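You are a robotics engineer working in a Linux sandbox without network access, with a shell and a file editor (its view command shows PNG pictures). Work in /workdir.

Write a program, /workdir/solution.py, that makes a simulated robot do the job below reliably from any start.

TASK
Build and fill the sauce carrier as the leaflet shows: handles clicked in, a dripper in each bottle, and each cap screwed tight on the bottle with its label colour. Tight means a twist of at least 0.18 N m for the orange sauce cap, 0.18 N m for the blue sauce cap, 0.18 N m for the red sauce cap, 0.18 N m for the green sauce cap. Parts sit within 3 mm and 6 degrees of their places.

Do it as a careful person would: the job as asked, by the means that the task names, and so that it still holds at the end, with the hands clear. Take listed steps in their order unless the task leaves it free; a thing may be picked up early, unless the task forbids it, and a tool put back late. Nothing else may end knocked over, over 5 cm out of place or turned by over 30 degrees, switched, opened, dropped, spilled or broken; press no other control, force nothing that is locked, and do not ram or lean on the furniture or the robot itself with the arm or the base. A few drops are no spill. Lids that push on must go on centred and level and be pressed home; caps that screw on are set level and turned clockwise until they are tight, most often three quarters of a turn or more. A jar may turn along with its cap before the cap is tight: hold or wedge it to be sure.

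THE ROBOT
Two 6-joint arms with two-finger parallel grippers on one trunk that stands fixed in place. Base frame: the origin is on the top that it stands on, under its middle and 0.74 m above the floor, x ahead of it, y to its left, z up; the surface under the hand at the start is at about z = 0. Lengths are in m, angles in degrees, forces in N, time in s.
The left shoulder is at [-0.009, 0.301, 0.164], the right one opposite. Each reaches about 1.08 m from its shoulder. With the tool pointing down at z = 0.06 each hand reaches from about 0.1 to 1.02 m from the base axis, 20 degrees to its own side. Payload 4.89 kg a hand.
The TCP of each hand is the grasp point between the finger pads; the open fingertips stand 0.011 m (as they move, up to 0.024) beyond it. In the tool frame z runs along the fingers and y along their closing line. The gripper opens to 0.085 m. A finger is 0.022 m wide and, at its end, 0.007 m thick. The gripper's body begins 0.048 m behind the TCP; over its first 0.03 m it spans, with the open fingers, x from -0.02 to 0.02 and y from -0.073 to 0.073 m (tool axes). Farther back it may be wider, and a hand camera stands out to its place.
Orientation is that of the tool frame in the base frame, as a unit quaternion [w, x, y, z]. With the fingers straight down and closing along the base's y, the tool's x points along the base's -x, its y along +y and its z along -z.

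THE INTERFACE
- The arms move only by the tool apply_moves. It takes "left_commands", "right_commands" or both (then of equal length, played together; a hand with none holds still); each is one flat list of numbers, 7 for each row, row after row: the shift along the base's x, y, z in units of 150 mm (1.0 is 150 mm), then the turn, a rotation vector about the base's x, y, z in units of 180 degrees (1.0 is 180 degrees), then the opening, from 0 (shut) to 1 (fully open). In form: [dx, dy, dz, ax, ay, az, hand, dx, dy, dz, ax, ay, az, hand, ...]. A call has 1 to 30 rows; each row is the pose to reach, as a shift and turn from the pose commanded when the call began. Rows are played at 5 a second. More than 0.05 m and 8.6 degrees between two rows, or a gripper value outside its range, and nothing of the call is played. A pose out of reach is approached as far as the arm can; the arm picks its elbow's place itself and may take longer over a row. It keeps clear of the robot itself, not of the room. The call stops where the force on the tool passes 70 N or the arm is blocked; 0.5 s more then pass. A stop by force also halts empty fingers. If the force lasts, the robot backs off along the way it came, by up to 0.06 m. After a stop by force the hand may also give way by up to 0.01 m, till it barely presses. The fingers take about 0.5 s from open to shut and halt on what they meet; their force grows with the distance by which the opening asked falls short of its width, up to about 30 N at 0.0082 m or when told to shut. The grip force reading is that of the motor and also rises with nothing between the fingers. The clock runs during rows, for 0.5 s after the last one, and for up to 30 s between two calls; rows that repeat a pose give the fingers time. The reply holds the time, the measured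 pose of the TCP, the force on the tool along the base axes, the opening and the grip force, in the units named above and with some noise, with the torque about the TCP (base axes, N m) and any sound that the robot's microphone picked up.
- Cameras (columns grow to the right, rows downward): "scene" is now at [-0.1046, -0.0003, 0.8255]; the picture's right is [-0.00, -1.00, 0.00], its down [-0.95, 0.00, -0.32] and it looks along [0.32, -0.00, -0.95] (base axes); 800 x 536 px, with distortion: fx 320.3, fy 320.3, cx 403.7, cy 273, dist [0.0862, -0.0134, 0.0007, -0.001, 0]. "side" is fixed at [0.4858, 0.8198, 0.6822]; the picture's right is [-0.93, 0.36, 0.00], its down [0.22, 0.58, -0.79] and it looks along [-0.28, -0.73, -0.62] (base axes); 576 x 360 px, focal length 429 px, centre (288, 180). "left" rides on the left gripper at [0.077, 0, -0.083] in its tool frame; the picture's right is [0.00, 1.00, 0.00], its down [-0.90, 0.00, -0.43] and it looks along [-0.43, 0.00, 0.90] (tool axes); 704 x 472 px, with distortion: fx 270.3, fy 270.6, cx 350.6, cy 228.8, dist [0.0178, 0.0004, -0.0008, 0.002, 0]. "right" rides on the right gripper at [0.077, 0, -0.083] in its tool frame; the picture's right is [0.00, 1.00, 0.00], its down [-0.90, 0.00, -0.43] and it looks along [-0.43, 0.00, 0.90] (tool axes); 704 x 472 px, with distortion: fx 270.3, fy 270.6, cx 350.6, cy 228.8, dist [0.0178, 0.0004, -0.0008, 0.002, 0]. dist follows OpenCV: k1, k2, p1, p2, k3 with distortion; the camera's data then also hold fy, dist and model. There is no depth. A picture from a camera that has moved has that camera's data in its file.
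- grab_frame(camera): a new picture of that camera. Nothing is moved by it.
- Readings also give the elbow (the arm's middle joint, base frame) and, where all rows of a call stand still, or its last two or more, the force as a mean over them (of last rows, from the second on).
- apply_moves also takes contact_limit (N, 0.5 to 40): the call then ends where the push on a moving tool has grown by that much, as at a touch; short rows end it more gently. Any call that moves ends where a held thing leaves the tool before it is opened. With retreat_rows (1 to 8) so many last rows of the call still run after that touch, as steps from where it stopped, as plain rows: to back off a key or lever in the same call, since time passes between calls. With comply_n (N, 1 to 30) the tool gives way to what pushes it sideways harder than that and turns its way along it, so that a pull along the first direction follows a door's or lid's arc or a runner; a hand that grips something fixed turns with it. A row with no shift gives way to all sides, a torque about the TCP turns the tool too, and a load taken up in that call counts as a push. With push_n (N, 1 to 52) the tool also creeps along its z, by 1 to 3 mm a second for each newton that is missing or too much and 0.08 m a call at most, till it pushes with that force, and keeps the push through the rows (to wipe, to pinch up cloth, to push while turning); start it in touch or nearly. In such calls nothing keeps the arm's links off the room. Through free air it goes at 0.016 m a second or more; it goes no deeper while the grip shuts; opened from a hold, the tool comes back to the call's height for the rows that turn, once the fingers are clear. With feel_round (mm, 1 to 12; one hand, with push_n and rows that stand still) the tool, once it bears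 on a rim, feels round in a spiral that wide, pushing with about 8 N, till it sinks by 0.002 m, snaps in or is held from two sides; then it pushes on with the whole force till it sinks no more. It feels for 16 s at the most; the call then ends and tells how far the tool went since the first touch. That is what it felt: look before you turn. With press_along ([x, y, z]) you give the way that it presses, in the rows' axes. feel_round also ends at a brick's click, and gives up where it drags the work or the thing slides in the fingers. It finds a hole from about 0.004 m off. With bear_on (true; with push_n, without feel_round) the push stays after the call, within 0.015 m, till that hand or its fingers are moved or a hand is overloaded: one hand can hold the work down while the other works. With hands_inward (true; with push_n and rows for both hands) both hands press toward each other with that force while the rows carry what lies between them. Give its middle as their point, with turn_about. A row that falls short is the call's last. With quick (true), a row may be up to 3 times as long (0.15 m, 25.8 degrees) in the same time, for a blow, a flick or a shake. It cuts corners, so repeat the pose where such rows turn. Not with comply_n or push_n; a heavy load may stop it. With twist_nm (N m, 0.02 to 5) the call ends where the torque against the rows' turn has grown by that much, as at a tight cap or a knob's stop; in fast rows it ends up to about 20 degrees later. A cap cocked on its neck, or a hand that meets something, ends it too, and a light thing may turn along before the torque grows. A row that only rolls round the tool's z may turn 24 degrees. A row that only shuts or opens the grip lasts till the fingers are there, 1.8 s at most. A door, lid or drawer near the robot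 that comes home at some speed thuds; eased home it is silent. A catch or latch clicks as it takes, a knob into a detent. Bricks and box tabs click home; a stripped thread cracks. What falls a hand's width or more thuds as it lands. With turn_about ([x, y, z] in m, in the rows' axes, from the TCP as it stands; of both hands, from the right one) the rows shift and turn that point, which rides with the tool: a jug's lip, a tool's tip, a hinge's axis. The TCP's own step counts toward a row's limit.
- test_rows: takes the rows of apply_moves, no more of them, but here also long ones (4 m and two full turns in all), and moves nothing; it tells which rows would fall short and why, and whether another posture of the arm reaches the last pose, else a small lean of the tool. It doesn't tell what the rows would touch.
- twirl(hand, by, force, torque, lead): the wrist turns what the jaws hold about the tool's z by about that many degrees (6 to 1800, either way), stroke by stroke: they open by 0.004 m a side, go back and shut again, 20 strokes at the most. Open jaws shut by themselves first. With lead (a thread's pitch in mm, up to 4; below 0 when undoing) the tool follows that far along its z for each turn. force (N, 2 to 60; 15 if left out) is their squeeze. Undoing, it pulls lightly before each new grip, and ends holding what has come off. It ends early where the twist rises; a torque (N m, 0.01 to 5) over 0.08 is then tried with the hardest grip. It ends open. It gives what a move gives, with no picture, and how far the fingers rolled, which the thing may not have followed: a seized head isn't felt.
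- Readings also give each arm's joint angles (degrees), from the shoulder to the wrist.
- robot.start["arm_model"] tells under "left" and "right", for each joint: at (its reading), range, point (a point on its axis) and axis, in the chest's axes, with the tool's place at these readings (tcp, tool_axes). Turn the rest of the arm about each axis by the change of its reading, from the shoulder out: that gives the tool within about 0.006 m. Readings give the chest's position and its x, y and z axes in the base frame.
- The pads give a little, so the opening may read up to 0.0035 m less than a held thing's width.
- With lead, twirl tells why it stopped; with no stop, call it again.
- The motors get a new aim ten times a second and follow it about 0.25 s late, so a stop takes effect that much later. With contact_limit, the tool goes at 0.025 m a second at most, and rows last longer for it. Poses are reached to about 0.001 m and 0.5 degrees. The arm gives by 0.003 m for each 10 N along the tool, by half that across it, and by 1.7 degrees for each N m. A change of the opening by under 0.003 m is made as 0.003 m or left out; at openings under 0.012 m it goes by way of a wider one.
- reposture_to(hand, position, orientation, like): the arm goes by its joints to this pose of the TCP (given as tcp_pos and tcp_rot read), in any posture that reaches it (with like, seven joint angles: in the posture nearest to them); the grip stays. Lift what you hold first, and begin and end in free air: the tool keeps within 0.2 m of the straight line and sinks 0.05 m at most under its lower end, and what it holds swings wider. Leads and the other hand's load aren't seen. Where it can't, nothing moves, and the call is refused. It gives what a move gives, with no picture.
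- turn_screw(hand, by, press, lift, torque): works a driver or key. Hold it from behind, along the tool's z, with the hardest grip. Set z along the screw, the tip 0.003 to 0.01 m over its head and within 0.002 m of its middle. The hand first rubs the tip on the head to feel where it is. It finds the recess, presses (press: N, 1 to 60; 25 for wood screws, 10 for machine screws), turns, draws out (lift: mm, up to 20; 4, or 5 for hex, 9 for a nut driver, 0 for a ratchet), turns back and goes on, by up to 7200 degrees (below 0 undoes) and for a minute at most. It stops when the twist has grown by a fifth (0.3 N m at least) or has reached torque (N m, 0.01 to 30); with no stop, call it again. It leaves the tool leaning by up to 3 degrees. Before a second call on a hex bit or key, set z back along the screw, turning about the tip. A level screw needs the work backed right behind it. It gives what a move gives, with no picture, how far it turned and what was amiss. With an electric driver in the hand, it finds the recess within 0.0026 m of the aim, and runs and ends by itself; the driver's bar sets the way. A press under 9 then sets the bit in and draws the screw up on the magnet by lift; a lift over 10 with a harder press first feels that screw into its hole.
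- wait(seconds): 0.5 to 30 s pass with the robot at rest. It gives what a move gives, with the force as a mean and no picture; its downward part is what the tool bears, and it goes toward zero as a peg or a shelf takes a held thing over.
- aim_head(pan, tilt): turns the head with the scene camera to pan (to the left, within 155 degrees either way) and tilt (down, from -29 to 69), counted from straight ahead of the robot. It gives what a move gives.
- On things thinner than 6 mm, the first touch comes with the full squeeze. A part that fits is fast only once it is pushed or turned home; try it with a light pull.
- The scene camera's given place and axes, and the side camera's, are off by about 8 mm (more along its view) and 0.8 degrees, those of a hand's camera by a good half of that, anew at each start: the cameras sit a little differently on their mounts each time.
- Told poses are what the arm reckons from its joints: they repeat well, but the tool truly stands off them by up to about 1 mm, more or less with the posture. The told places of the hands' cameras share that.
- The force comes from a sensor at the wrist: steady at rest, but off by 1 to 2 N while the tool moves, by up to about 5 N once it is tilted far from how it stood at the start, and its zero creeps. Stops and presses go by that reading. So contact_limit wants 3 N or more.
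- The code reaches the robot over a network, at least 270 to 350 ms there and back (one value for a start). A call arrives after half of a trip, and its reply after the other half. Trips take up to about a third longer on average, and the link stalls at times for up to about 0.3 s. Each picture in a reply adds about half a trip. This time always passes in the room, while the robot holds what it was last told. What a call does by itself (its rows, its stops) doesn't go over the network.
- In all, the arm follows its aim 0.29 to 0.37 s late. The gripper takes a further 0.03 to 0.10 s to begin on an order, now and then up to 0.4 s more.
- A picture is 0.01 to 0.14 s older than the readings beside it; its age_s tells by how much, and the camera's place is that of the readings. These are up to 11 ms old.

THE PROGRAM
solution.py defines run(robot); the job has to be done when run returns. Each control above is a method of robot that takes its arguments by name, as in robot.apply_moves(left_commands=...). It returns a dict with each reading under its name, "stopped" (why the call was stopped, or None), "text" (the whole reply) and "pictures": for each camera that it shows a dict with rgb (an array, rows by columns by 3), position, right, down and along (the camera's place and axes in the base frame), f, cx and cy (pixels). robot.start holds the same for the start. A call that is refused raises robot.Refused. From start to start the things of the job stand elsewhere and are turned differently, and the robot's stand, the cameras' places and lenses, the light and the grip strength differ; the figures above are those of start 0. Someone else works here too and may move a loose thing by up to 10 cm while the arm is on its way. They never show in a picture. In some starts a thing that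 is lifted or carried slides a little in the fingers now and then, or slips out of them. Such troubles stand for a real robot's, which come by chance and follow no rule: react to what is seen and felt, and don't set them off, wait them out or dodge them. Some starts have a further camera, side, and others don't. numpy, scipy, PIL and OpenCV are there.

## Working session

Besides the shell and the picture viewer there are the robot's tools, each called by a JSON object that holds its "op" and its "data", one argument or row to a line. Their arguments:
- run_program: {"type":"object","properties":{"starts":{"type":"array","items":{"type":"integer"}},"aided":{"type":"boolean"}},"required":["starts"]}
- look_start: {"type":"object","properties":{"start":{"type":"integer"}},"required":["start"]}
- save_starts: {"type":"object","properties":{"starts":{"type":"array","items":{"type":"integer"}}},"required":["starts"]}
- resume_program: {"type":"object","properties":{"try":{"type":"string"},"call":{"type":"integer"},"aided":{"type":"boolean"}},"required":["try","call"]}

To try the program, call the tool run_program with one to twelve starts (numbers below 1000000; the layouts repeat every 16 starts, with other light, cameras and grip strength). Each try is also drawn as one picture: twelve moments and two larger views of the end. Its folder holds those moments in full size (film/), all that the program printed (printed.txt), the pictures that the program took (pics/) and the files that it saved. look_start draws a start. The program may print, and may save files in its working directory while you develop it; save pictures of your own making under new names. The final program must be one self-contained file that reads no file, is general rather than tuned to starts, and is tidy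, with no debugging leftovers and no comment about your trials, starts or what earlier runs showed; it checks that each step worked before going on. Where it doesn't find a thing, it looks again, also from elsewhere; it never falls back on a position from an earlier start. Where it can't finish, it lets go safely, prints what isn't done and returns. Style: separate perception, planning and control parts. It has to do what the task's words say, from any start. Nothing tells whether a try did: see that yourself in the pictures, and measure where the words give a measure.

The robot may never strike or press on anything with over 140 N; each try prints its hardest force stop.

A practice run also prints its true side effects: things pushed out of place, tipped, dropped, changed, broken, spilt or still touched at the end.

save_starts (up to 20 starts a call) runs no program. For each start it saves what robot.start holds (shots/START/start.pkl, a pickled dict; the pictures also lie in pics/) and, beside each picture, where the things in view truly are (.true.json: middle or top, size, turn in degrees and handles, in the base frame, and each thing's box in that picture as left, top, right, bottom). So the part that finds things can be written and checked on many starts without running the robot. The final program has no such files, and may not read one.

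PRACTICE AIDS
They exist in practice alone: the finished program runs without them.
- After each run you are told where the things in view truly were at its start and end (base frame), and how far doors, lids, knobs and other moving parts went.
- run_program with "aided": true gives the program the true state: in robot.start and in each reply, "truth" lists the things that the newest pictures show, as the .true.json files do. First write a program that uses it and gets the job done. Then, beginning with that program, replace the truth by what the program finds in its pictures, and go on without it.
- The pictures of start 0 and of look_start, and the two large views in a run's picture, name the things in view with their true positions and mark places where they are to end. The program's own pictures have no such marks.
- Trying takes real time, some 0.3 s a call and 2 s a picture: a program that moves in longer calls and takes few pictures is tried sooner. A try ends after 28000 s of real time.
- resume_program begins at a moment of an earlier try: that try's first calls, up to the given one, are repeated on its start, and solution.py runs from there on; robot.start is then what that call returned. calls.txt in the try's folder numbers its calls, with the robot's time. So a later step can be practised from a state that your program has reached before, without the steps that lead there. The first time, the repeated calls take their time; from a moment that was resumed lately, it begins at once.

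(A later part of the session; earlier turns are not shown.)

{"op": "run_program", "data": {
  "starts": [128,129,130,131,132,133,134,135,137,138,140,143]
}}

```text
start 128: the program ran to its end; ended at 1673 s after 733 calls; force stops 0; side effects: none; picture: runs/036_start128/film.png
truly, at the start (base frame, m): sauce carrier base middle [0.23, -0.019, 0.036], turned -34.0 degrees; notched side slat middle [0.406, 0.3, 0.032], turned -90.0 degrees; notched side slat middle [0.348, 0.3, 0.032], turned -90.0 degrees; divider middle [0.286, 0.388, 0.032], turned -90.0 degrees; divider middle [0.286, 0.3, 0.032], turned -90.0 degrees; divider middle [0.286, 0.212, 0.032], turned -90.0 degrees; comeback sauce bottle middle [0.25, -0.36, 0.075], turned -90.0 degrees; white dripper middle [0.39, -0.21, 0.015], turned -90.0 degrees; ranch sauce bottle middle [0.39, -0.36, 0.075], turned -90.0 degrees; white dripper middle [0.32, -0.21, 0.015], turned -90.0 degrees; hot pepper sauce bottle middle [-0.048, -0.181, 0.023], turned 44.0 degrees; white dripper middle [0.25, -0.21, 0.015], turned -90.0 degrees; green tomato sauce bottle middle [0.32, -0.36, 0.075], turned -90.0 degrees; white dripper middle [0.18, -0.21, 0.015], turned -90.0 degrees; wire carrier handle middle [0.206, 0.36, 0.041], turned 0.0 degrees; wire carrier handle middle [0.206, 0.24, 0.041], turned 0.0 degrees
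truly, at the end (base frame, m): sauce carrier base middle [0.234, -0.02, 0.036], turned -48.0 degrees; notched side slat middle [0.256, 0.0, 0.04], turned 132.0 degrees; notched side slat middle [0.211, -0.04, 0.04], turned -48.0 degrees; divider middle [0.271, -0.062, 0.04], turned -138.0 degrees; divider middle [0.196, 0.022, 0.04], turned -138.0 degrees; divider middle [0.233, -0.019, 0.04], turned -138.0 degrees; comeback sauce bottle middle [0.177, 0.043, 0.083], turned -126.0 degrees; white dripper middle [0.177, 0.043, 0.156], turned -169.0 degrees; ranch sauce bottle middle [0.215, 0.001, 0.083], turned -141.0 degrees; white dripper middle [0.215, 0.001, 0.156], turned -165.0 degrees; hot pepper sauce bottle middle [0.252, -0.041, 0.083], turned 26.0 degrees; white dripper middle [0.252, -0.041, 0.156], turned 169.0 degrees; green tomato sauce bottle middle [0.29, -0.083, 0.083], turned -155.0 degrees; white dripper middle [0.29, -0.083, 0.156], turned 159.0 degrees; wire carrier handle middle [0.319, -0.115, 0.089], turned -49.0 degrees; wire carrier handle middle [0.149, 0.076, 0.089], turned -48.0 degrees
Setback: the fingers did not close on the dripper.
The carrier is built and filled.

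start 129: the program ran to its end; ended at 1504 s after 675 calls; force stops 0; side effects: none; picture: runs/036_start129/film.png
truly, at the start (base frame, m): sauce carrier base middle [0.343, 0.135, 0.036], turned -131.0 degrees; notched side slat middle [0.455, 0.45, 0.032], turned -90.0 degrees; notched side slat middle [0.397, 0.45, 0.032], turned -90.0 degrees; divider middle [0.335, 0.538, 0.032], turned -90.0 degrees; divider middle [0.335, 0.45, 0.032], turned -90.0 degrees; divider middle [0.335, 0.362, 0.032], turned -90.0 degrees; comeback sauce bottle middle [0.3, -0.21, 0.075], turned -90.0 degrees; white dripper middle [0.44, -0.06, 0.015], turned -90.0 degrees; ranch sauce bottle middle [0.44, -0.21, 0.075], turned -90.0 degrees; white dripper middle [0.37, -0.06, 0.015], turned -90.0 degrees; hot pepper sauce bottle middle [0.218, -0.157, 0.075], turned -117.0 degrees; white dripper middle [0.3, -0.06, 0.015], turned -90.0 degrees; green tomato sauce bottle middle [0.37, -0.21, 0.075], turned -90.0 degrees; white dripper middle [0.23, -0.06, 0.015], turned -90.0 degrees; wire carrier handle middle [0.255, 0.51, 0.041], turned 0.0 degrees; wire carrier handle middle [0.255, 0.39, 0.041], turned 0.0 degrees
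truly, at the end (base frame, m): sauce carrier base middle [0.345, 0.136, 0.036], turned -131.0 degrees; notched side slat middle [0.322, 0.156, 0.04], turned -131.0 degrees; notched side slat middle [0.368, 0.115, 0.04], turned -131.0 degrees; divider middle [0.308, 0.093, 0.04], turned 139.0 degrees; divider middle [0.382, 0.179, 0.04], turned 139.0 degrees; divider middle [0.345, 0.135, 0.04], turned 138.0 degrees; comeback sauce bottle middle [0.401, 0.2, 0.083], turned -158.0 degrees; white dripper middle [0.401, 0.2, 0.156], turned 173.0 degrees; ranch sauce bottle middle [0.364, 0.158, 0.083], turned 179.0 degrees; white dripper middle [0.288, 0.071, 0.156], turned 147.0 degrees; hot pepper sauce bottle middle [0.326, 0.115, 0.083], turned 157.0 degrees; white dripper middle [0.326, 0.115, 0.156], turned 165.0 degrees; green tomato sauce bottle middle [0.288, 0.071, 0.083], turned 167.0 degrees; white dripper middle [0.364, 0.158, 0.156], turned 180.0 degrees; wire carrier handle middle [0.261, 0.039, 0.089], turned -131.0 degrees; wire carrier handle middle [0.429, 0.232, 0.089], turned -131.0 degrees
The carrier is built and filled.

start 130: the program ran to its end; ended at 1897 s after 810 calls; force stops 0; side effects: none; picture: runs/036_start130/film.png
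truly, at the start (base frame, m): sauce carrier base middle [0.309, 0.59, 0.036], turned -91.0 degrees; notched side slat middle [0.405, 0.9, 0.032], turned -90.0 degrees; notched side slat middle [0.347, 0.9, 0.032], turned -90.0 degrees; divider middle [0.285, 0.988, 0.032], turned -90.0 degrees; divider middle [0.285, 0.9, 0.032], turned -90.0 degrees; divider middle [0.285, 0.812, 0.032], turned -90.0 degrees; comeback sauce bottle middle [0.251, 0.24, 0.075], turned -90.0 degrees; white dripper middle [0.391, 0.389, 0.015], turned -90.0 degrees; ranch sauce bottle middle [0.391, 0.239, 0.075], turned -90.0 degrees; white dripper middle [0.321, 0.39, 0.015], turned -90.0 degrees; hot pepper sauce bottle middle [0.039, 0.13, 0.023], turned 169.0 degrees; white dripper middle [0.251, 0.39, 0.015], turned -90.0 degrees; green tomato sauce bottle middle [0.321, 0.24, 0.075], turned -90.0 degrees; white dripper middle [0.181, 0.39, 0.015], turned -90.0 degrees; wire carrier handle middle [0.205, 0.96, 0.041], turned 0.0 degrees; wire carrier handle middle [0.205, 0.84, 0.041], turned 0.0 degrees
truly, at the end (base frame, m): sauce carrier base middle [0.309, 0.591, 0.036], turned -91.0 degrees; notched side slat middle [0.339, 0.591, 0.04], turned -91.0 degrees; notched side slat middle [0.278, 0.591, 0.04], turned -91.0 degrees; divider middle [0.308, 0.534, 0.04], turned 179.0 degrees; divider middle [0.309, 0.647, 0.04], turned 179.0 degrees; divider middle [0.308, 0.59, 0.04], turned 179.0 degrees; comeback sauce bottle middle [0.31, 0.676, 0.083], turned -178.0 degrees; white dripper middle [0.31, 0.62, 0.156], turned 173.0 degrees; ranch sauce bottle middle [0.31, 0.62, 0.083], turned -158.0 degrees; white dripper middle [0.307, 0.506, 0.156], turned 177.0 degrees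; hot pepper sauce bottle middle [0.31, 0.563, 0.083], turned 90.0 degrees; white dripper middle [0.31, 0.676, 0.156], turned -166.0 degrees; green tomato sauce bottle middle [0.307, 0.506, 0.083], turned -153.0 degrees; white dripper middle [0.309, 0.563, 0.156], turned 149.0 degrees; wire carrier handle middle [0.308, 0.463, 0.089], turned -91.0 degrees; orange sauce cap middle [0.31, 0.676, 0.155], turned -21.0 degrees
Setback: the slat slipped out of the fingers.
Setback: the bottle slipped out of the fingers.
Setback: the left arm does not see the handle where it was.
The carrier is built and filled.

start 131: the program ran to its end; ended at 472 s after 148 calls; force stops 0; side effects: none; picture: runs/036_start131/film.png
truly, at the start (base frame, m): sauce carrier base middle [0.332, 0.142, 0.036], turned -84.0 degrees; notched side slat middle [0.455, 0.45, 0.032], turned -90.0 degrees; notched side slat middle [0.397, 0.45, 0.032], turned -90.0 degrees; divider middle [0.335, 0.538, 0.032], turned -90.0 degrees; divider middle [0.335, 0.45, 0.032], turned -90.0 degrees; divider middle [0.335, 0.362, 0.032], turned -90.0 degrees; comeback sauce bottle middle [0.3, -0.21, 0.075], turned -90.0 degrees; white dripper middle [0.44, -0.06, 0.015], turned -90.0 degrees; ranch sauce bottle middle [0.44, -0.21, 0.075], turned -90.0 degrees; white dripper middle [0.37, -0.06, 0.015], turned -90.0 degrees; hot pepper sauce bottle middle [0.091, -0.132, 0.071], turned 27.0 degrees; white dripper middle [0.3, -0.06, 0.015], turned -90.0 degrees; green tomato sauce bottle middle [0.37, -0.21, 0.075], turned -90.0 degrees; white dripper middle [0.23, -0.06, 0.015], turned -90.0 degrees; wire carrier handle middle [0.255, 0.51, 0.041], turned 0.0 degrees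; wire carrier handle middle [0.255, 0.39, 0.041], turned 0.0 degrees
truly, at the end (base frame, m): sauce carrier base middle [0.332, 0.142, 0.036], turned -84.0 degrees; notched side slat middle [0.302, 0.138, 0.04], turned -84.0 degrees; notched side slat middle [0.374, 0.452, 0.019], turned -90.0 degrees; divider middle [0.336, 0.539, 0.032], turned -90.0 degrees; divider middle [0.336, 0.451, 0.032], turned -90.0 degrees; divider middle [0.336, 0.363, 0.032], turned -90.0 degrees; comeback sauce bottle middle [0.3, -0.21, 0.075], turned -90.0 degrees; white dripper middle [0.44, -0.06, 0.015], turned -90.0 degrees; ranch sauce bottle middle [0.44, -0.21, 0.075], turned -90.0 degrees; white dripper middle [0.37, -0.06, 0.015], turned -90.0 degrees; hot pepper sauce bottle middle [0.091, -0.132, 0.071], turned 27.0 degrees; white dripper middle [0.3, -0.06, 0.015], turned -90.0 degrees; green tomato sauce bottle middle [0.37, -0.21, 0.075], turned -90.0 degrees; white dripper middle [0.23, -0.06, 0.015], turned -90.0 degrees; wire carrier handle middle [0.256, 0.511, 0.041], turned 0.0 degrees; wire carrier handle middle [0.256, 0.391, 0.041], turned 0.0 degrees
Setback: the slat slipped out of the fingers.
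Setback: no hand can bring the slat.
Setback: no hand can bring the slat.
Setback: no hand can bring the slat.
Setback: no hand can bring the slat.
Setback: the left arm does not see the slat where it was.
Setback: the left arm fell short of its aim.
Setback: no hand can bring the slat.
Setback: the left arm fell short of its aim.
Not done: slat, divider, divider, divider, orange bottle, blue bottle, red bottle, green bottle, orange dripper, blue dripper, red dripper, green dripper, orange cap, blue cap, red cap, green cap, handle, handle.

start 132: the program ran to its end; ended at 1672 s after 714 calls; force stops 0; side effects: none; picture: runs/036_start132/film.png
truly, at the start (base frame, m): sauce carrier base middle [0.237, 0.013, 0.036], turned 163.0 degrees; notched side slat middle [0.406, 0.3, 0.032], turned -90.0 degrees; notched side slat middle [0.348, 0.3, 0.032], turned -90.0 degrees; divider middle [0.286, 0.388, 0.032], turned -90.0 degrees; divider middle [0.286, 0.3, 0.032], turned -90.0 degrees; divider middle [0.286, 0.212, 0.032], turned -90.0 degrees; comeback sauce bottle middle [0.25, -0.36, 0.075], turned -90.0 degrees; white dripper middle [0.39, -0.179, 0.014], turned 53.0 degrees; ranch sauce bottle middle [0.39, -0.36, 0.075], turned -90.0 degrees; white dripper middle [0.301, -0.176, 0.015], turned -125.0 degrees; hot pepper sauce bottle middle [0.369, -0.212, 0.027], turned 108.0 degrees; white dripper middle [0.25, -0.21, 0.015], turned -90.0 degrees; green tomato sauce bottle middle [0.32, -0.36, 0.075], turned -90.0 degrees; white dripper middle [0.18, -0.21, 0.015], turned -90.0 degrees; wire carrier handle middle [0.206, 0.36, 0.041], turned 0.0 degrees; wire carrier handle middle [0.206, 0.241, 0.041], turned 0.0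 degrees
truly, at the end (base frame, m): sauce carrier base middle [0.252, 0.007, 0.036], turned 150.0 degrees; notched side slat middle [0.236, -0.02, 0.04], turned -30.0 degrees; notched side slat middle [0.267, 0.033, 0.04], turned -30.0 degrees; divider middle [0.203, 0.036, 0.04], turned -120.0 degrees; divider middle [0.301, -0.021, 0.04], turned -120.0 degrees; divider middle [0.252, 0.007, 0.04], turned -120.0 degrees; comeback sauce bottle middle [0.327, -0.037, 0.083], turned -154.0 degrees; white dripper middle [0.277, -0.006, 0.156], turned -176.0 degrees; ranch sauce bottle middle [0.277, -0.007, 0.083], turned -154.0 degrees; white dripper middle [0.327, -0.037, 0.156], turned 126.0 degrees; hot pepper sauce bottle middle [0.227, 0.022, 0.083], turned 111.0 degrees; white dripper middle [0.227, 0.022, 0.156], turned 161.0 degrees; green tomato sauce bottle middle [0.178, 0.049, 0.083], turned -139.0 degrees; white dripper middle [0.178, 0.048, 0.156], turned 160.0 degrees; wire carrier handle middle [0.142, 0.071, 0.089], turned -30.0 degrees; wire carrier handle middle [0.363, -0.057, 0.089], turned -30.0 degrees
The carrier is built and filled.

start 133: the program ran to its end; ended at 862 s after 390 calls; force stops 0; side effects: none; picture: runs/036_start133/film.png
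truly, at the start (base frame, m): sauce carrier base middle [0.32, 0.119, 0.036], turned -20.0 degrees; notched side slat middle [0.455, 0.45, 0.032], turned -90.0 degrees; notched side slat middle [0.397, 0.45, 0.032], turned -90.0 degrees; divider middle [0.335, 0.538, 0.032], turned -90.0 degrees; divider middle [0.335, 0.45, 0.032], turned -90.0 degrees; divider middle [0.335, 0.362, 0.032], turned -90.0 degrees; comeback sauce bottle middle [0.3, -0.21, 0.075], turned -90.0 degrees; white dripper middle [0.44, -0.06, 0.015], turned -90.0 degrees; ranch sauce bottle middle [0.44, -0.21, 0.075], turned -90.0 degrees; white dripper middle [0.37, -0.06, 0.015], turned -90.0 degrees; hot pepper sauce bottle middle [0.095, -0.091, 0.071], turned 65.0 degrees; white dripper middle [0.3, -0.06, 0.015], turned -90.0 degrees; green tomato sauce bottle middle [0.37, -0.21, 0.075], turned -90.0 degrees; white dripper middle [0.23, -0.06, 0.015], turned -90.0 degrees; wire carrier handle middle [0.255, 0.51, 0.041], turned 0.0 degrees; wire carrier handle middle [0.255, 0.39, 0.041], turned 0.0 degrees
truly, at the end (base frame, m): sauce carrier base middle [0.306, 0.12, 0.036], turned -19.0 degrees; notched side slat middle [0.296, 0.091, 0.04], turned 161.0 degrees; notched side slat middle [0.396, 0.45, 0.032], turned -90.0 degrees; divider middle [0.334, 0.538, 0.032], turned -90.0 degrees; divider middle [0.334, 0.45, 0.032], turned -90.0 degrees; divider middle [0.334, 0.362, 0.032], turned -90.0 degrees; comeback sauce bottle middle [0.3, -0.21, 0.075], turned -90.0 degrees; white dripper middle [0.44, -0.06, 0.015], turned -90.0 degrees; ranch sauce bottle middle [0.44, -0.21, 0.075], turned -90.0 degrees; white dripper middle [0.37, -0.06, 0.015], turned -90.0 degrees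; hot pepper sauce bottle middle [0.095, -0.091, 0.071], turned 65.0 degrees; white dripper middle [0.3, -0.06, 0.015], turned -90.0 degrees; green tomato sauce bottle middle [0.37, -0.21, 0.075], turned -90.0 degrees; white dripper middle [0.23, -0.06, 0.015], turned -90.0 degrees; wire carrier handle middle [0.254, 0.51, 0.041], turned 0.0 degrees; wire carrier handle middle [0.254, 0.39, 0.041], turned 0.0 degrees
Setback: the slat does not go down into its place.
Setback: the left arm does not see the base where it was.
Setback: the right arm does not see the base where it was.
Setback: the right arm does not see the base where it was.
Setback: the left arm does not see the base where it was.
Setback: the left arm does not see the base where it was.
Setback: the right arm does not see the base where it was.
Setback: the right arm does not see the base where it was.
Not done: slat, divider, divider, divider, orange bottle, blue bottle, red bottle, green bottle, orange dripper, blue dripper, red dripper, green dripper, orange cap, blue cap, red cap, green cap, handle, handle.

start 134: the program ran to its end; ended at 28 s after 20 calls; force stops 0; side effects: none; picture: runs/036_start134/film.png
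truly, at the start (base frame, m): sauce carrier base middle [0.304, 0.518, 0.036], turned -158.0 degrees; notched side slat middle [0.454, 0.843, 0.032], turned -91.0 degrees; notched side slat middle [0.396, 0.843, 0.032], turned -91.0 degrees; divider middle [0.335, 0.932, 0.032], turned -91.0 degrees; divider middle [0.334, 0.844, 0.032], turned -91.0 degrees; divider middle [0.333, 0.756, 0.032], turned -91.0 degrees; comeback sauce bottle middle [0.3, 0.19, 0.075], turned -90.0 degrees; white dripper middle [0.44, 0.34, 0.015], turned -90.0 degrees; ranch sauce bottle middle [0.44, 0.19, 0.075], turned -90.0 degrees; white dripper middle [0.37, 0.34, 0.015], turned -90.0 degrees; hot pepper sauce bottle middle [0.243, 0.105, 0.071], turned -89.0 degrees; white dripper middle [0.3, 0.34, 0.015], turned -90.0 degrees; green tomato sauce bottle middle [0.37, 0.19, 0.075], turned -90.0 degrees; white dripper middle [0.23, 0.34, 0.015], turned -90.0 degrees; wire carrier handle middle [0.255, 0.905, 0.041], turned -1.0 degrees; wire carrier handle middle [0.253, 0.785, 0.041], turned -1.0 degrees
truly, at the end (base frame, m): sauce carrier base middle [0.304, 0.518, 0.036], turned -158.0 degrees; notched side slat middle [0.454, 0.843, 0.032], turned -91.0 degrees; notched side slat middle [0.396, 0.843, 0.032], turned -91.0 degrees; divider middle [0.335, 0.932, 0.032], turned -91.0 degrees; divider middle [0.334, 0.844, 0.032], turned -91.0 degrees; divider middle [0.333, 0.756, 0.032], turned -91.0 degrees; comeback sauce bottle middle [0.3, 0.19, 0.075], turned -90.0 degrees; white dripper middle [0.44, 0.34, 0.015], turned -90.0 degrees; ranch sauce bottle middle [0.44, 0.19, 0.075], turned -90.0 degrees; white dripper middle [0.37, 0.34, 0.015], turned -90.0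 degrees; hot pepper sauce bottle middle [0.243, 0.105, 0.071], turned -89.0 degrees; white dripper middle [0.3, 0.34, 0.015], turned -90.0 degrees; green tomato sauce bottle middle [0.37, 0.19, 0.075], turned -90.0 degrees; white dripper middle [0.23, 0.34, 0.015], turned -90.0 degrees; wire carrier handle middle [0.255, 0.905, 0.041], turned -1.0 degrees; wire carrier handle middle [0.253, 0.785, 0.041], turned -1.0 degrees
Setback: the left arm fell short of its aim.
Setback: the left arm fell short of its aim.
Setback: the left arm fell short of its aim.
Setback: the left arm fell short of its aim.
Setback: the left arm fell short of its aim.
Setback: the left arm fell short of its aim.
Setback: the left arm fell short of its aim.
Setback: the left arm fell short of its aim.
The left hand stays where it is: the left arm fell short of its aim.
The right hand stays where it is: the left arm fell short of its aim.
Not done: slat, slat, divider, divider, divider, orange bottle, blue bottle, red bottle, green bottle, orange dripper, blue dripper, red dripper, green dripper, orange cap, blue cap, red cap, green cap, handle, handle.

start 135: the program ran to its end; ended at 1514 s after 679 calls; force stops 0; side effects: none; picture: runs/036_start135/film.png
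truly, at the start (base frame, m): sauce carrier base middle [0.312, 0.162, 0.036], turned -180.0 degrees; notched side slat middle [0.455, 0.45, 0.032], turned -90.0 degrees; notched side slat middle [0.397, 0.45, 0.032], turned -90.0 degrees; divider middle [0.335, 0.538, 0.032], turned -90.0 degrees; divider middle [0.335, 0.45, 0.032], turned -90.0 degrees; divider middle [0.335, 0.362, 0.032], turned -90.0 degrees; comeback sauce bottle middle [0.3, -0.21, 0.075], turned -90.0 degrees; white dripper middle [0.44, -0.06, 0.015], turned -90.0 degrees; ranch sauce bottle middle [0.44, -0.21, 0.075], turned -90.0 degrees; white dripper middle [0.37, -0.06, 0.015], turned -90.0 degrees; hot pepper sauce bottle middle [0.045, -0.095, 0.071], turned 179.0 degrees; white dripper middle [0.3, -0.06, 0.015], turned -90.0 degrees; green tomato sauce bottle middle [0.37, -0.21, 0.075], turned -90.0 degrees; white dripper middle [0.23, -0.06, 0.015], turned -90.0 degrees; wire carrier handle middle [0.255, 0.51, 0.041], turned 0.0 degrees; wire carrier handle middle [0.255, 0.39, 0.041], turned 0.0 degrees
truly, at the end (base frame, m): sauce carrier base middle [0.315, 0.163, 0.036], turned -180.0 degrees; notched side slat middle [0.313, 0.194, 0.04], turned -180.0 degrees; notched side slat middle [0.314, 0.132, 0.04], turned -179.0 degrees; divider middle [0.257, 0.163, 0.04], turned -89.0 degrees; divider middle [0.37, 0.164, 0.04], turned -90.0 degrees; divider middle [0.314, 0.163, 0.04], turned -90.0 degrees; comeback sauce bottle middle [0.4, 0.164, 0.083], turned 158.0 degrees; white dripper middle [0.229, 0.163, 0.156], turned 171.0 degrees; ranch sauce bottle middle [0.342, 0.164, 0.083], turned 178.0 degrees; white dripper middle [0.286, 0.163, 0.156], turned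 179.0 degrees; hot pepper sauce bottle middle [0.285, 0.163, 0.083], turned 45.0 degrees; white dripper middle [0.4, 0.164, 0.156], turned 127.0 degrees; green tomato sauce bottle middle [0.229, 0.163, 0.083], turned -163.0 degrees; white dripper middle [0.342, 0.164, 0.156], turned 148.0 degrees; wire carrier handle middle [0.187, 0.162, 0.089], turned -180.0 degrees; wire carrier handle middle [0.443, 0.165, 0.089], turned 1.0 degrees
The carrier is built and filled.

start 137: the program ran to its end; ended at 1499 s after 685 calls; force stops 0; side effects: none; picture: runs/036_start137/film.png
truly, at the start (base frame, m): sauce carrier base middle [0.309, 0.582, 0.036], turned 18.0 degrees; notched side slat middle [0.455, 0.85, 0.032], turned -90.0 degrees; notched side slat middle [0.397, 0.85, 0.032], turned -90.0 degrees; divider middle [0.335, 0.938, 0.032], turned -90.0 degrees; divider middle [0.335, 0.85, 0.032], turned -90.0 degrees; divider middle [0.335, 0.762, 0.032], turned -90.0 degrees; comeback sauce bottle middle [0.3, 0.19, 0.075], turned -90.0 degrees; white dripper middle [0.44, 0.34, 0.015], turned -90.0 degrees; ranch sauce bottle middle [0.44, 0.19, 0.075], turned -90.0 degrees; white dripper middle [0.37, 0.34, 0.015], turned -90.0 degrees; hot pepper sauce bottle middle [0.1, 0.165, 0.071], turned 31.0 degrees; white dripper middle [0.3, 0.34, 0.015], turned -90.0 degrees; green tomato sauce bottle middle [0.37, 0.19, 0.075], turned -90.0 degrees; white dripper middle [0.23, 0.34, 0.015], turned -90.0 degrees; wire carrier handle middle [0.255, 0.91, 0.041], turned 0.0 degrees; wire carrier handle middle [0.255, 0.79, 0.041], turned 0.0 degrees
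truly, at the end (base frame, m): sauce carrier base middle [0.339, 0.591, 0.036], turned 4.0 degrees; notched side slat middle [0.337, 0.622, 0.04], turned -176.0 degrees; notched side slat middle [0.341, 0.561, 0.04], turned 4.0 degrees; divider middle [0.395, 0.596, 0.04], turned -86.0 degrees; divider middle [0.282, 0.587, 0.04], turned -86.0 degrees; divider middle [0.339, 0.591, 0.04], turned -86.0 degrees; comeback sauce bottle middle [0.253, 0.586, 0.083], turned -118.0 degrees; white dripper middle [0.252, 0.586, 0.156], turned -150.0 degrees; ranch sauce bottle middle [0.31, 0.589, 0.083], turned -136.0 degrees; white dripper middle [0.423, 0.597, 0.156], turned 172.0 degrees; hot pepper sauce bottle middle [0.367, 0.594, 0.083], turned -5.0 degrees; white dripper middle [0.367, 0.593, 0.156], turned 173.0 degrees; green tomato sauce bottle middle [0.423, 0.597, 0.083], turned -149.0 degrees; wire carrier handle middle [0.211, 0.583, 0.089], turned 4.0 degrees; wire carrier handle middle [0.467, 0.6, 0.089], turned 4.0 degrees; orange sauce cap middle [0.253, 0.586, 0.155], turned -51.0 degrees
The carrier is built and filled.

start 138: the program ran to its end; ended at 1672 s after 770 calls; force stops 0; side effects: none; picture: runs/036_start138/film.png
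truly, at the start (base frame, m): sauce carrier base middle [0.333, 0.497, 0.036], turned -111.0 degrees; notched side slat middle [0.405, 0.8, 0.032], turned -90.0 degrees; notched side slat middle [0.347, 0.8, 0.032], turned -90.0 degrees; divider middle [0.285, 0.888, 0.032], turned -90.0 degrees; divider middle [0.285, 0.8, 0.032], turned -90.0 degrees; divider middle [0.285, 0.712, 0.032], turned -90.0 degrees; comeback sauce bottle middle [0.25, 0.14, 0.075], turned -90.0 degrees; white dripper middle [0.39, 0.29, 0.015], turned -90.0 degrees; ranch sauce bottle middle [0.39, 0.14, 0.075], turned -90.0 degrees; white dripper middle [0.32, 0.29, 0.015], turned -90.0 degrees; hot pepper sauce bottle middle [0.079, 0.103, 0.071], turned -165.0 degrees; white dripper middle [0.25, 0.29, 0.015], turned -90.0 degrees; green tomato sauce bottle middle [0.32, 0.14, 0.075], turned -90.0 degrees; white dripper middle [0.18, 0.29, 0.015], turned -90.0 degrees; wire carrier handle middle [0.205, 0.86, 0.041], turned 0.0 degrees; wire carrier handle middle [0.205, 0.74, 0.041], turned 0.0 degrees
truly, at the end (base frame, m): sauce carrier base middle [0.334, 0.498, 0.036], turned -112.0 degrees; notched side slat middle [0.362, 0.487, 0.04], turned -112.0 degrees; notched side slat middle [0.305, 0.509, 0.04], turned -112.0 degrees; divider middle [0.355, 0.552, 0.04], turned 159.0 degrees; divider middle [0.334, 0.498, 0.04], turned 158.0 degrees; divider middle [0.312, 0.446, 0.04], turned 159.0 degrees; comeback sauce bottle middle [0.365, 0.578, 0.083], turned -135.0 degrees; white dripper middle [0.301, 0.42, 0.156], turned -177.0 degrees; ranch sauce bottle middle [0.344, 0.525, 0.083], turned -147.0 degrees; white dripper middle [0.344, 0.525, 0.156], turned 171.0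 degrees; hot pepper sauce bottle middle [0.323, 0.473, 0.083], turned 166.0 degrees; white dripper middle [0.365, 0.578, 0.156], turned 164.0 degrees; green tomato sauce bottle middle [0.301, 0.42, 0.083], turned -171.0 degrees; white dripper middle [0.323, 0.472, 0.156], turned 165.0 degrees; wire carrier handle middle [0.287, 0.379, 0.089], turned -111.0 degrees; wire carrier handle middle [0.38, 0.618, 0.089], turned 69.0 degrees
The carrier is built and filled.

start 140: the program ran to its end; ended at 1585 s after 704 calls; force stops 0; side effects: none; picture: runs/036_start140/film.png
truly, at the start (base frame, m): sauce carrier base middle [0.331, 0.283, 0.036], turned 178.0 degrees; notched side slat middle [0.455, 0.65, 0.032], turned -90.0 degrees; notched side slat middle [0.397, 0.65, 0.032], turned -90.0 degrees; divider middle [0.335, 0.738, 0.032], turned -90.0 degrees; divider middle [0.335, 0.65, 0.032], turned -90.0 degrees; divider middle [0.335, 0.562, 0.032], turned -90.0 degrees; comeback sauce bottle middle [0.3, -0.01, 0.075], turned -90.0 degrees; white dripper middle [0.44, 0.14, 0.015], turned -90.0 degrees; ranch sauce bottle middle [0.44, -0.01, 0.075], turned -90.0 degrees; white dripper middle [0.37, 0.14, 0.015], turned -90.0 degrees; hot pepper sauce bottle middle [0.126, -0.041, 0.071], turned 172.0 degrees; white dripper middle [0.3, 0.14, 0.015], turned -90.0 degrees; green tomato sauce bottle middle [0.37, -0.01, 0.075], turned -90.0 degrees; white dripper middle [0.23, 0.14, 0.015], turned -90.0 degrees; wire carrier handle middle [0.255, 0.71, 0.041], turned 0.0 degrees; wire carrier handle middle [0.255, 0.59, 0.041], turned 0.0 degrees
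truly, at the end (base frame, m): sauce carrier base middle [0.336, 0.272, 0.036], turned -170.0 degrees; notched side slat middle [0.331, 0.303, 0.04], turned -170.0 degrees; notched side slat middle [0.342, 0.243, 0.04], turned -170.0 degrees; divider middle [0.281, 0.263, 0.04], turned -80.0 degrees; divider middle [0.393, 0.284, 0.04], turned -80.0 degrees; divider middle [0.337, 0.273, 0.04], turned -80.0 degrees; comeback sauce bottle middle [0.419, 0.288, 0.083], turned -175.0 degrees; white dripper middle [0.252, 0.257, 0.156], turned 139.0 degrees; ranch sauce bottle middle [0.364, 0.277, 0.083], turned -173.0 degrees; white dripper middle [0.307, 0.267, 0.156], turned 175.0 degrees; hot pepper sauce bottle middle [0.308, 0.268, 0.083], turned 107.0 degrees; white dripper middle [0.419, 0.288, 0.156], turned 174.0 degrees; green tomato sauce bottle middle [0.252, 0.257, 0.083], turned 170.0 degrees; white dripper middle [0.364, 0.278, 0.156], turned -166.0 degrees; wire carrier handle middle [0.21, 0.249, 0.089], turned -170.0 degrees; wire carrier handle middle [0.462, 0.295, 0.089], turned -169.0 degrees
The carrier is built and filled.

start 143: the program ran to its end; ended at 1519 s after 657 calls; force stops 0; side effects: none; picture: runs/036_start143/film.png
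truly, at the start (base frame, m): sauce carrier base middle [0.306, 0.252, 0.036], turned -24.0 degrees; notched side slat middle [0.455, 0.55, 0.032], turned -90.0 degrees; notched side slat middle [0.397, 0.55, 0.032], turned -90.0 degrees; divider middle [0.335, 0.638, 0.032], turned -90.0 degrees; divider middle [0.335, 0.55, 0.032], turned -90.0 degrees; divider middle [0.335, 0.462, 0.032], turned -90.0 degrees; comeback sauce bottle middle [0.3, -0.11, 0.075], turned -90.0 degrees; white dripper middle [0.44, 0.04, 0.015], turned -90.0 degrees; ranch sauce bottle middle [0.44, -0.11, 0.075], turned -90.0 degrees; white dripper middle [0.37, 0.04, 0.015], turned -90.0 degrees; hot pepper sauce bottle middle [0.06, -0.105, 0.071], turned -103.0 degrees; white dripper middle [0.3, 0.04, 0.015], turned -90.0 degrees; green tomato sauce bottle middle [0.37, -0.11, 0.075], turned -90.0 degrees; white dripper middle [0.23, 0.04, 0.015], turned -90.0 degrees; wire carrier handle middle [0.255, 0.61, 0.041], turned 0.0 degrees; wire carrier handle middle [0.255, 0.49, 0.041], turned 0.0 degrees
truly, at the end (base frame, m): sauce carrier base middle [0.248, 0.194, 0.036], turned 4.0 degrees; notched side slat middle [0.246, 0.225, 0.04], turned -176.0 degrees; notched side slat middle [0.25, 0.163, 0.04], turned -176.0 degrees; divider middle [0.191, 0.191, 0.04], turned 94.0 degrees; divider middle [0.248, 0.195, 0.04], turned -86.0 degrees; divider middle [0.305, 0.197, 0.04], turned -86.0 degrees; comeback sauce bottle middle [0.164, 0.189, 0.083], turned 168.0 degrees; white dripper middle [0.277, 0.195, 0.156], turned 153.0 degrees; ranch sauce bottle middle [0.22, 0.193, 0.083], turned 165.0 degrees; white dripper middle [0.22, 0.192, 0.156], turned 148.0 degrees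; hot pepper sauce bottle middle [0.277, 0.195, 0.083], turned -176.0 degrees; white dripper middle [0.333, 0.2, 0.156], turned 165.0 degrees; green tomato sauce bottle middle [0.333, 0.2, 0.083], turned -178.0 degrees; white dripper middle [0.163, 0.189, 0.156], turned 169.0 degrees; wire carrier handle middle [0.121, 0.186, 0.089], turned -176.0 degrees; wire carrier handle middle [0.376, 0.203, 0.089], turned 4.0 degrees
Setback: the fingers did not close on the base.
The carrier is built and filled.
```

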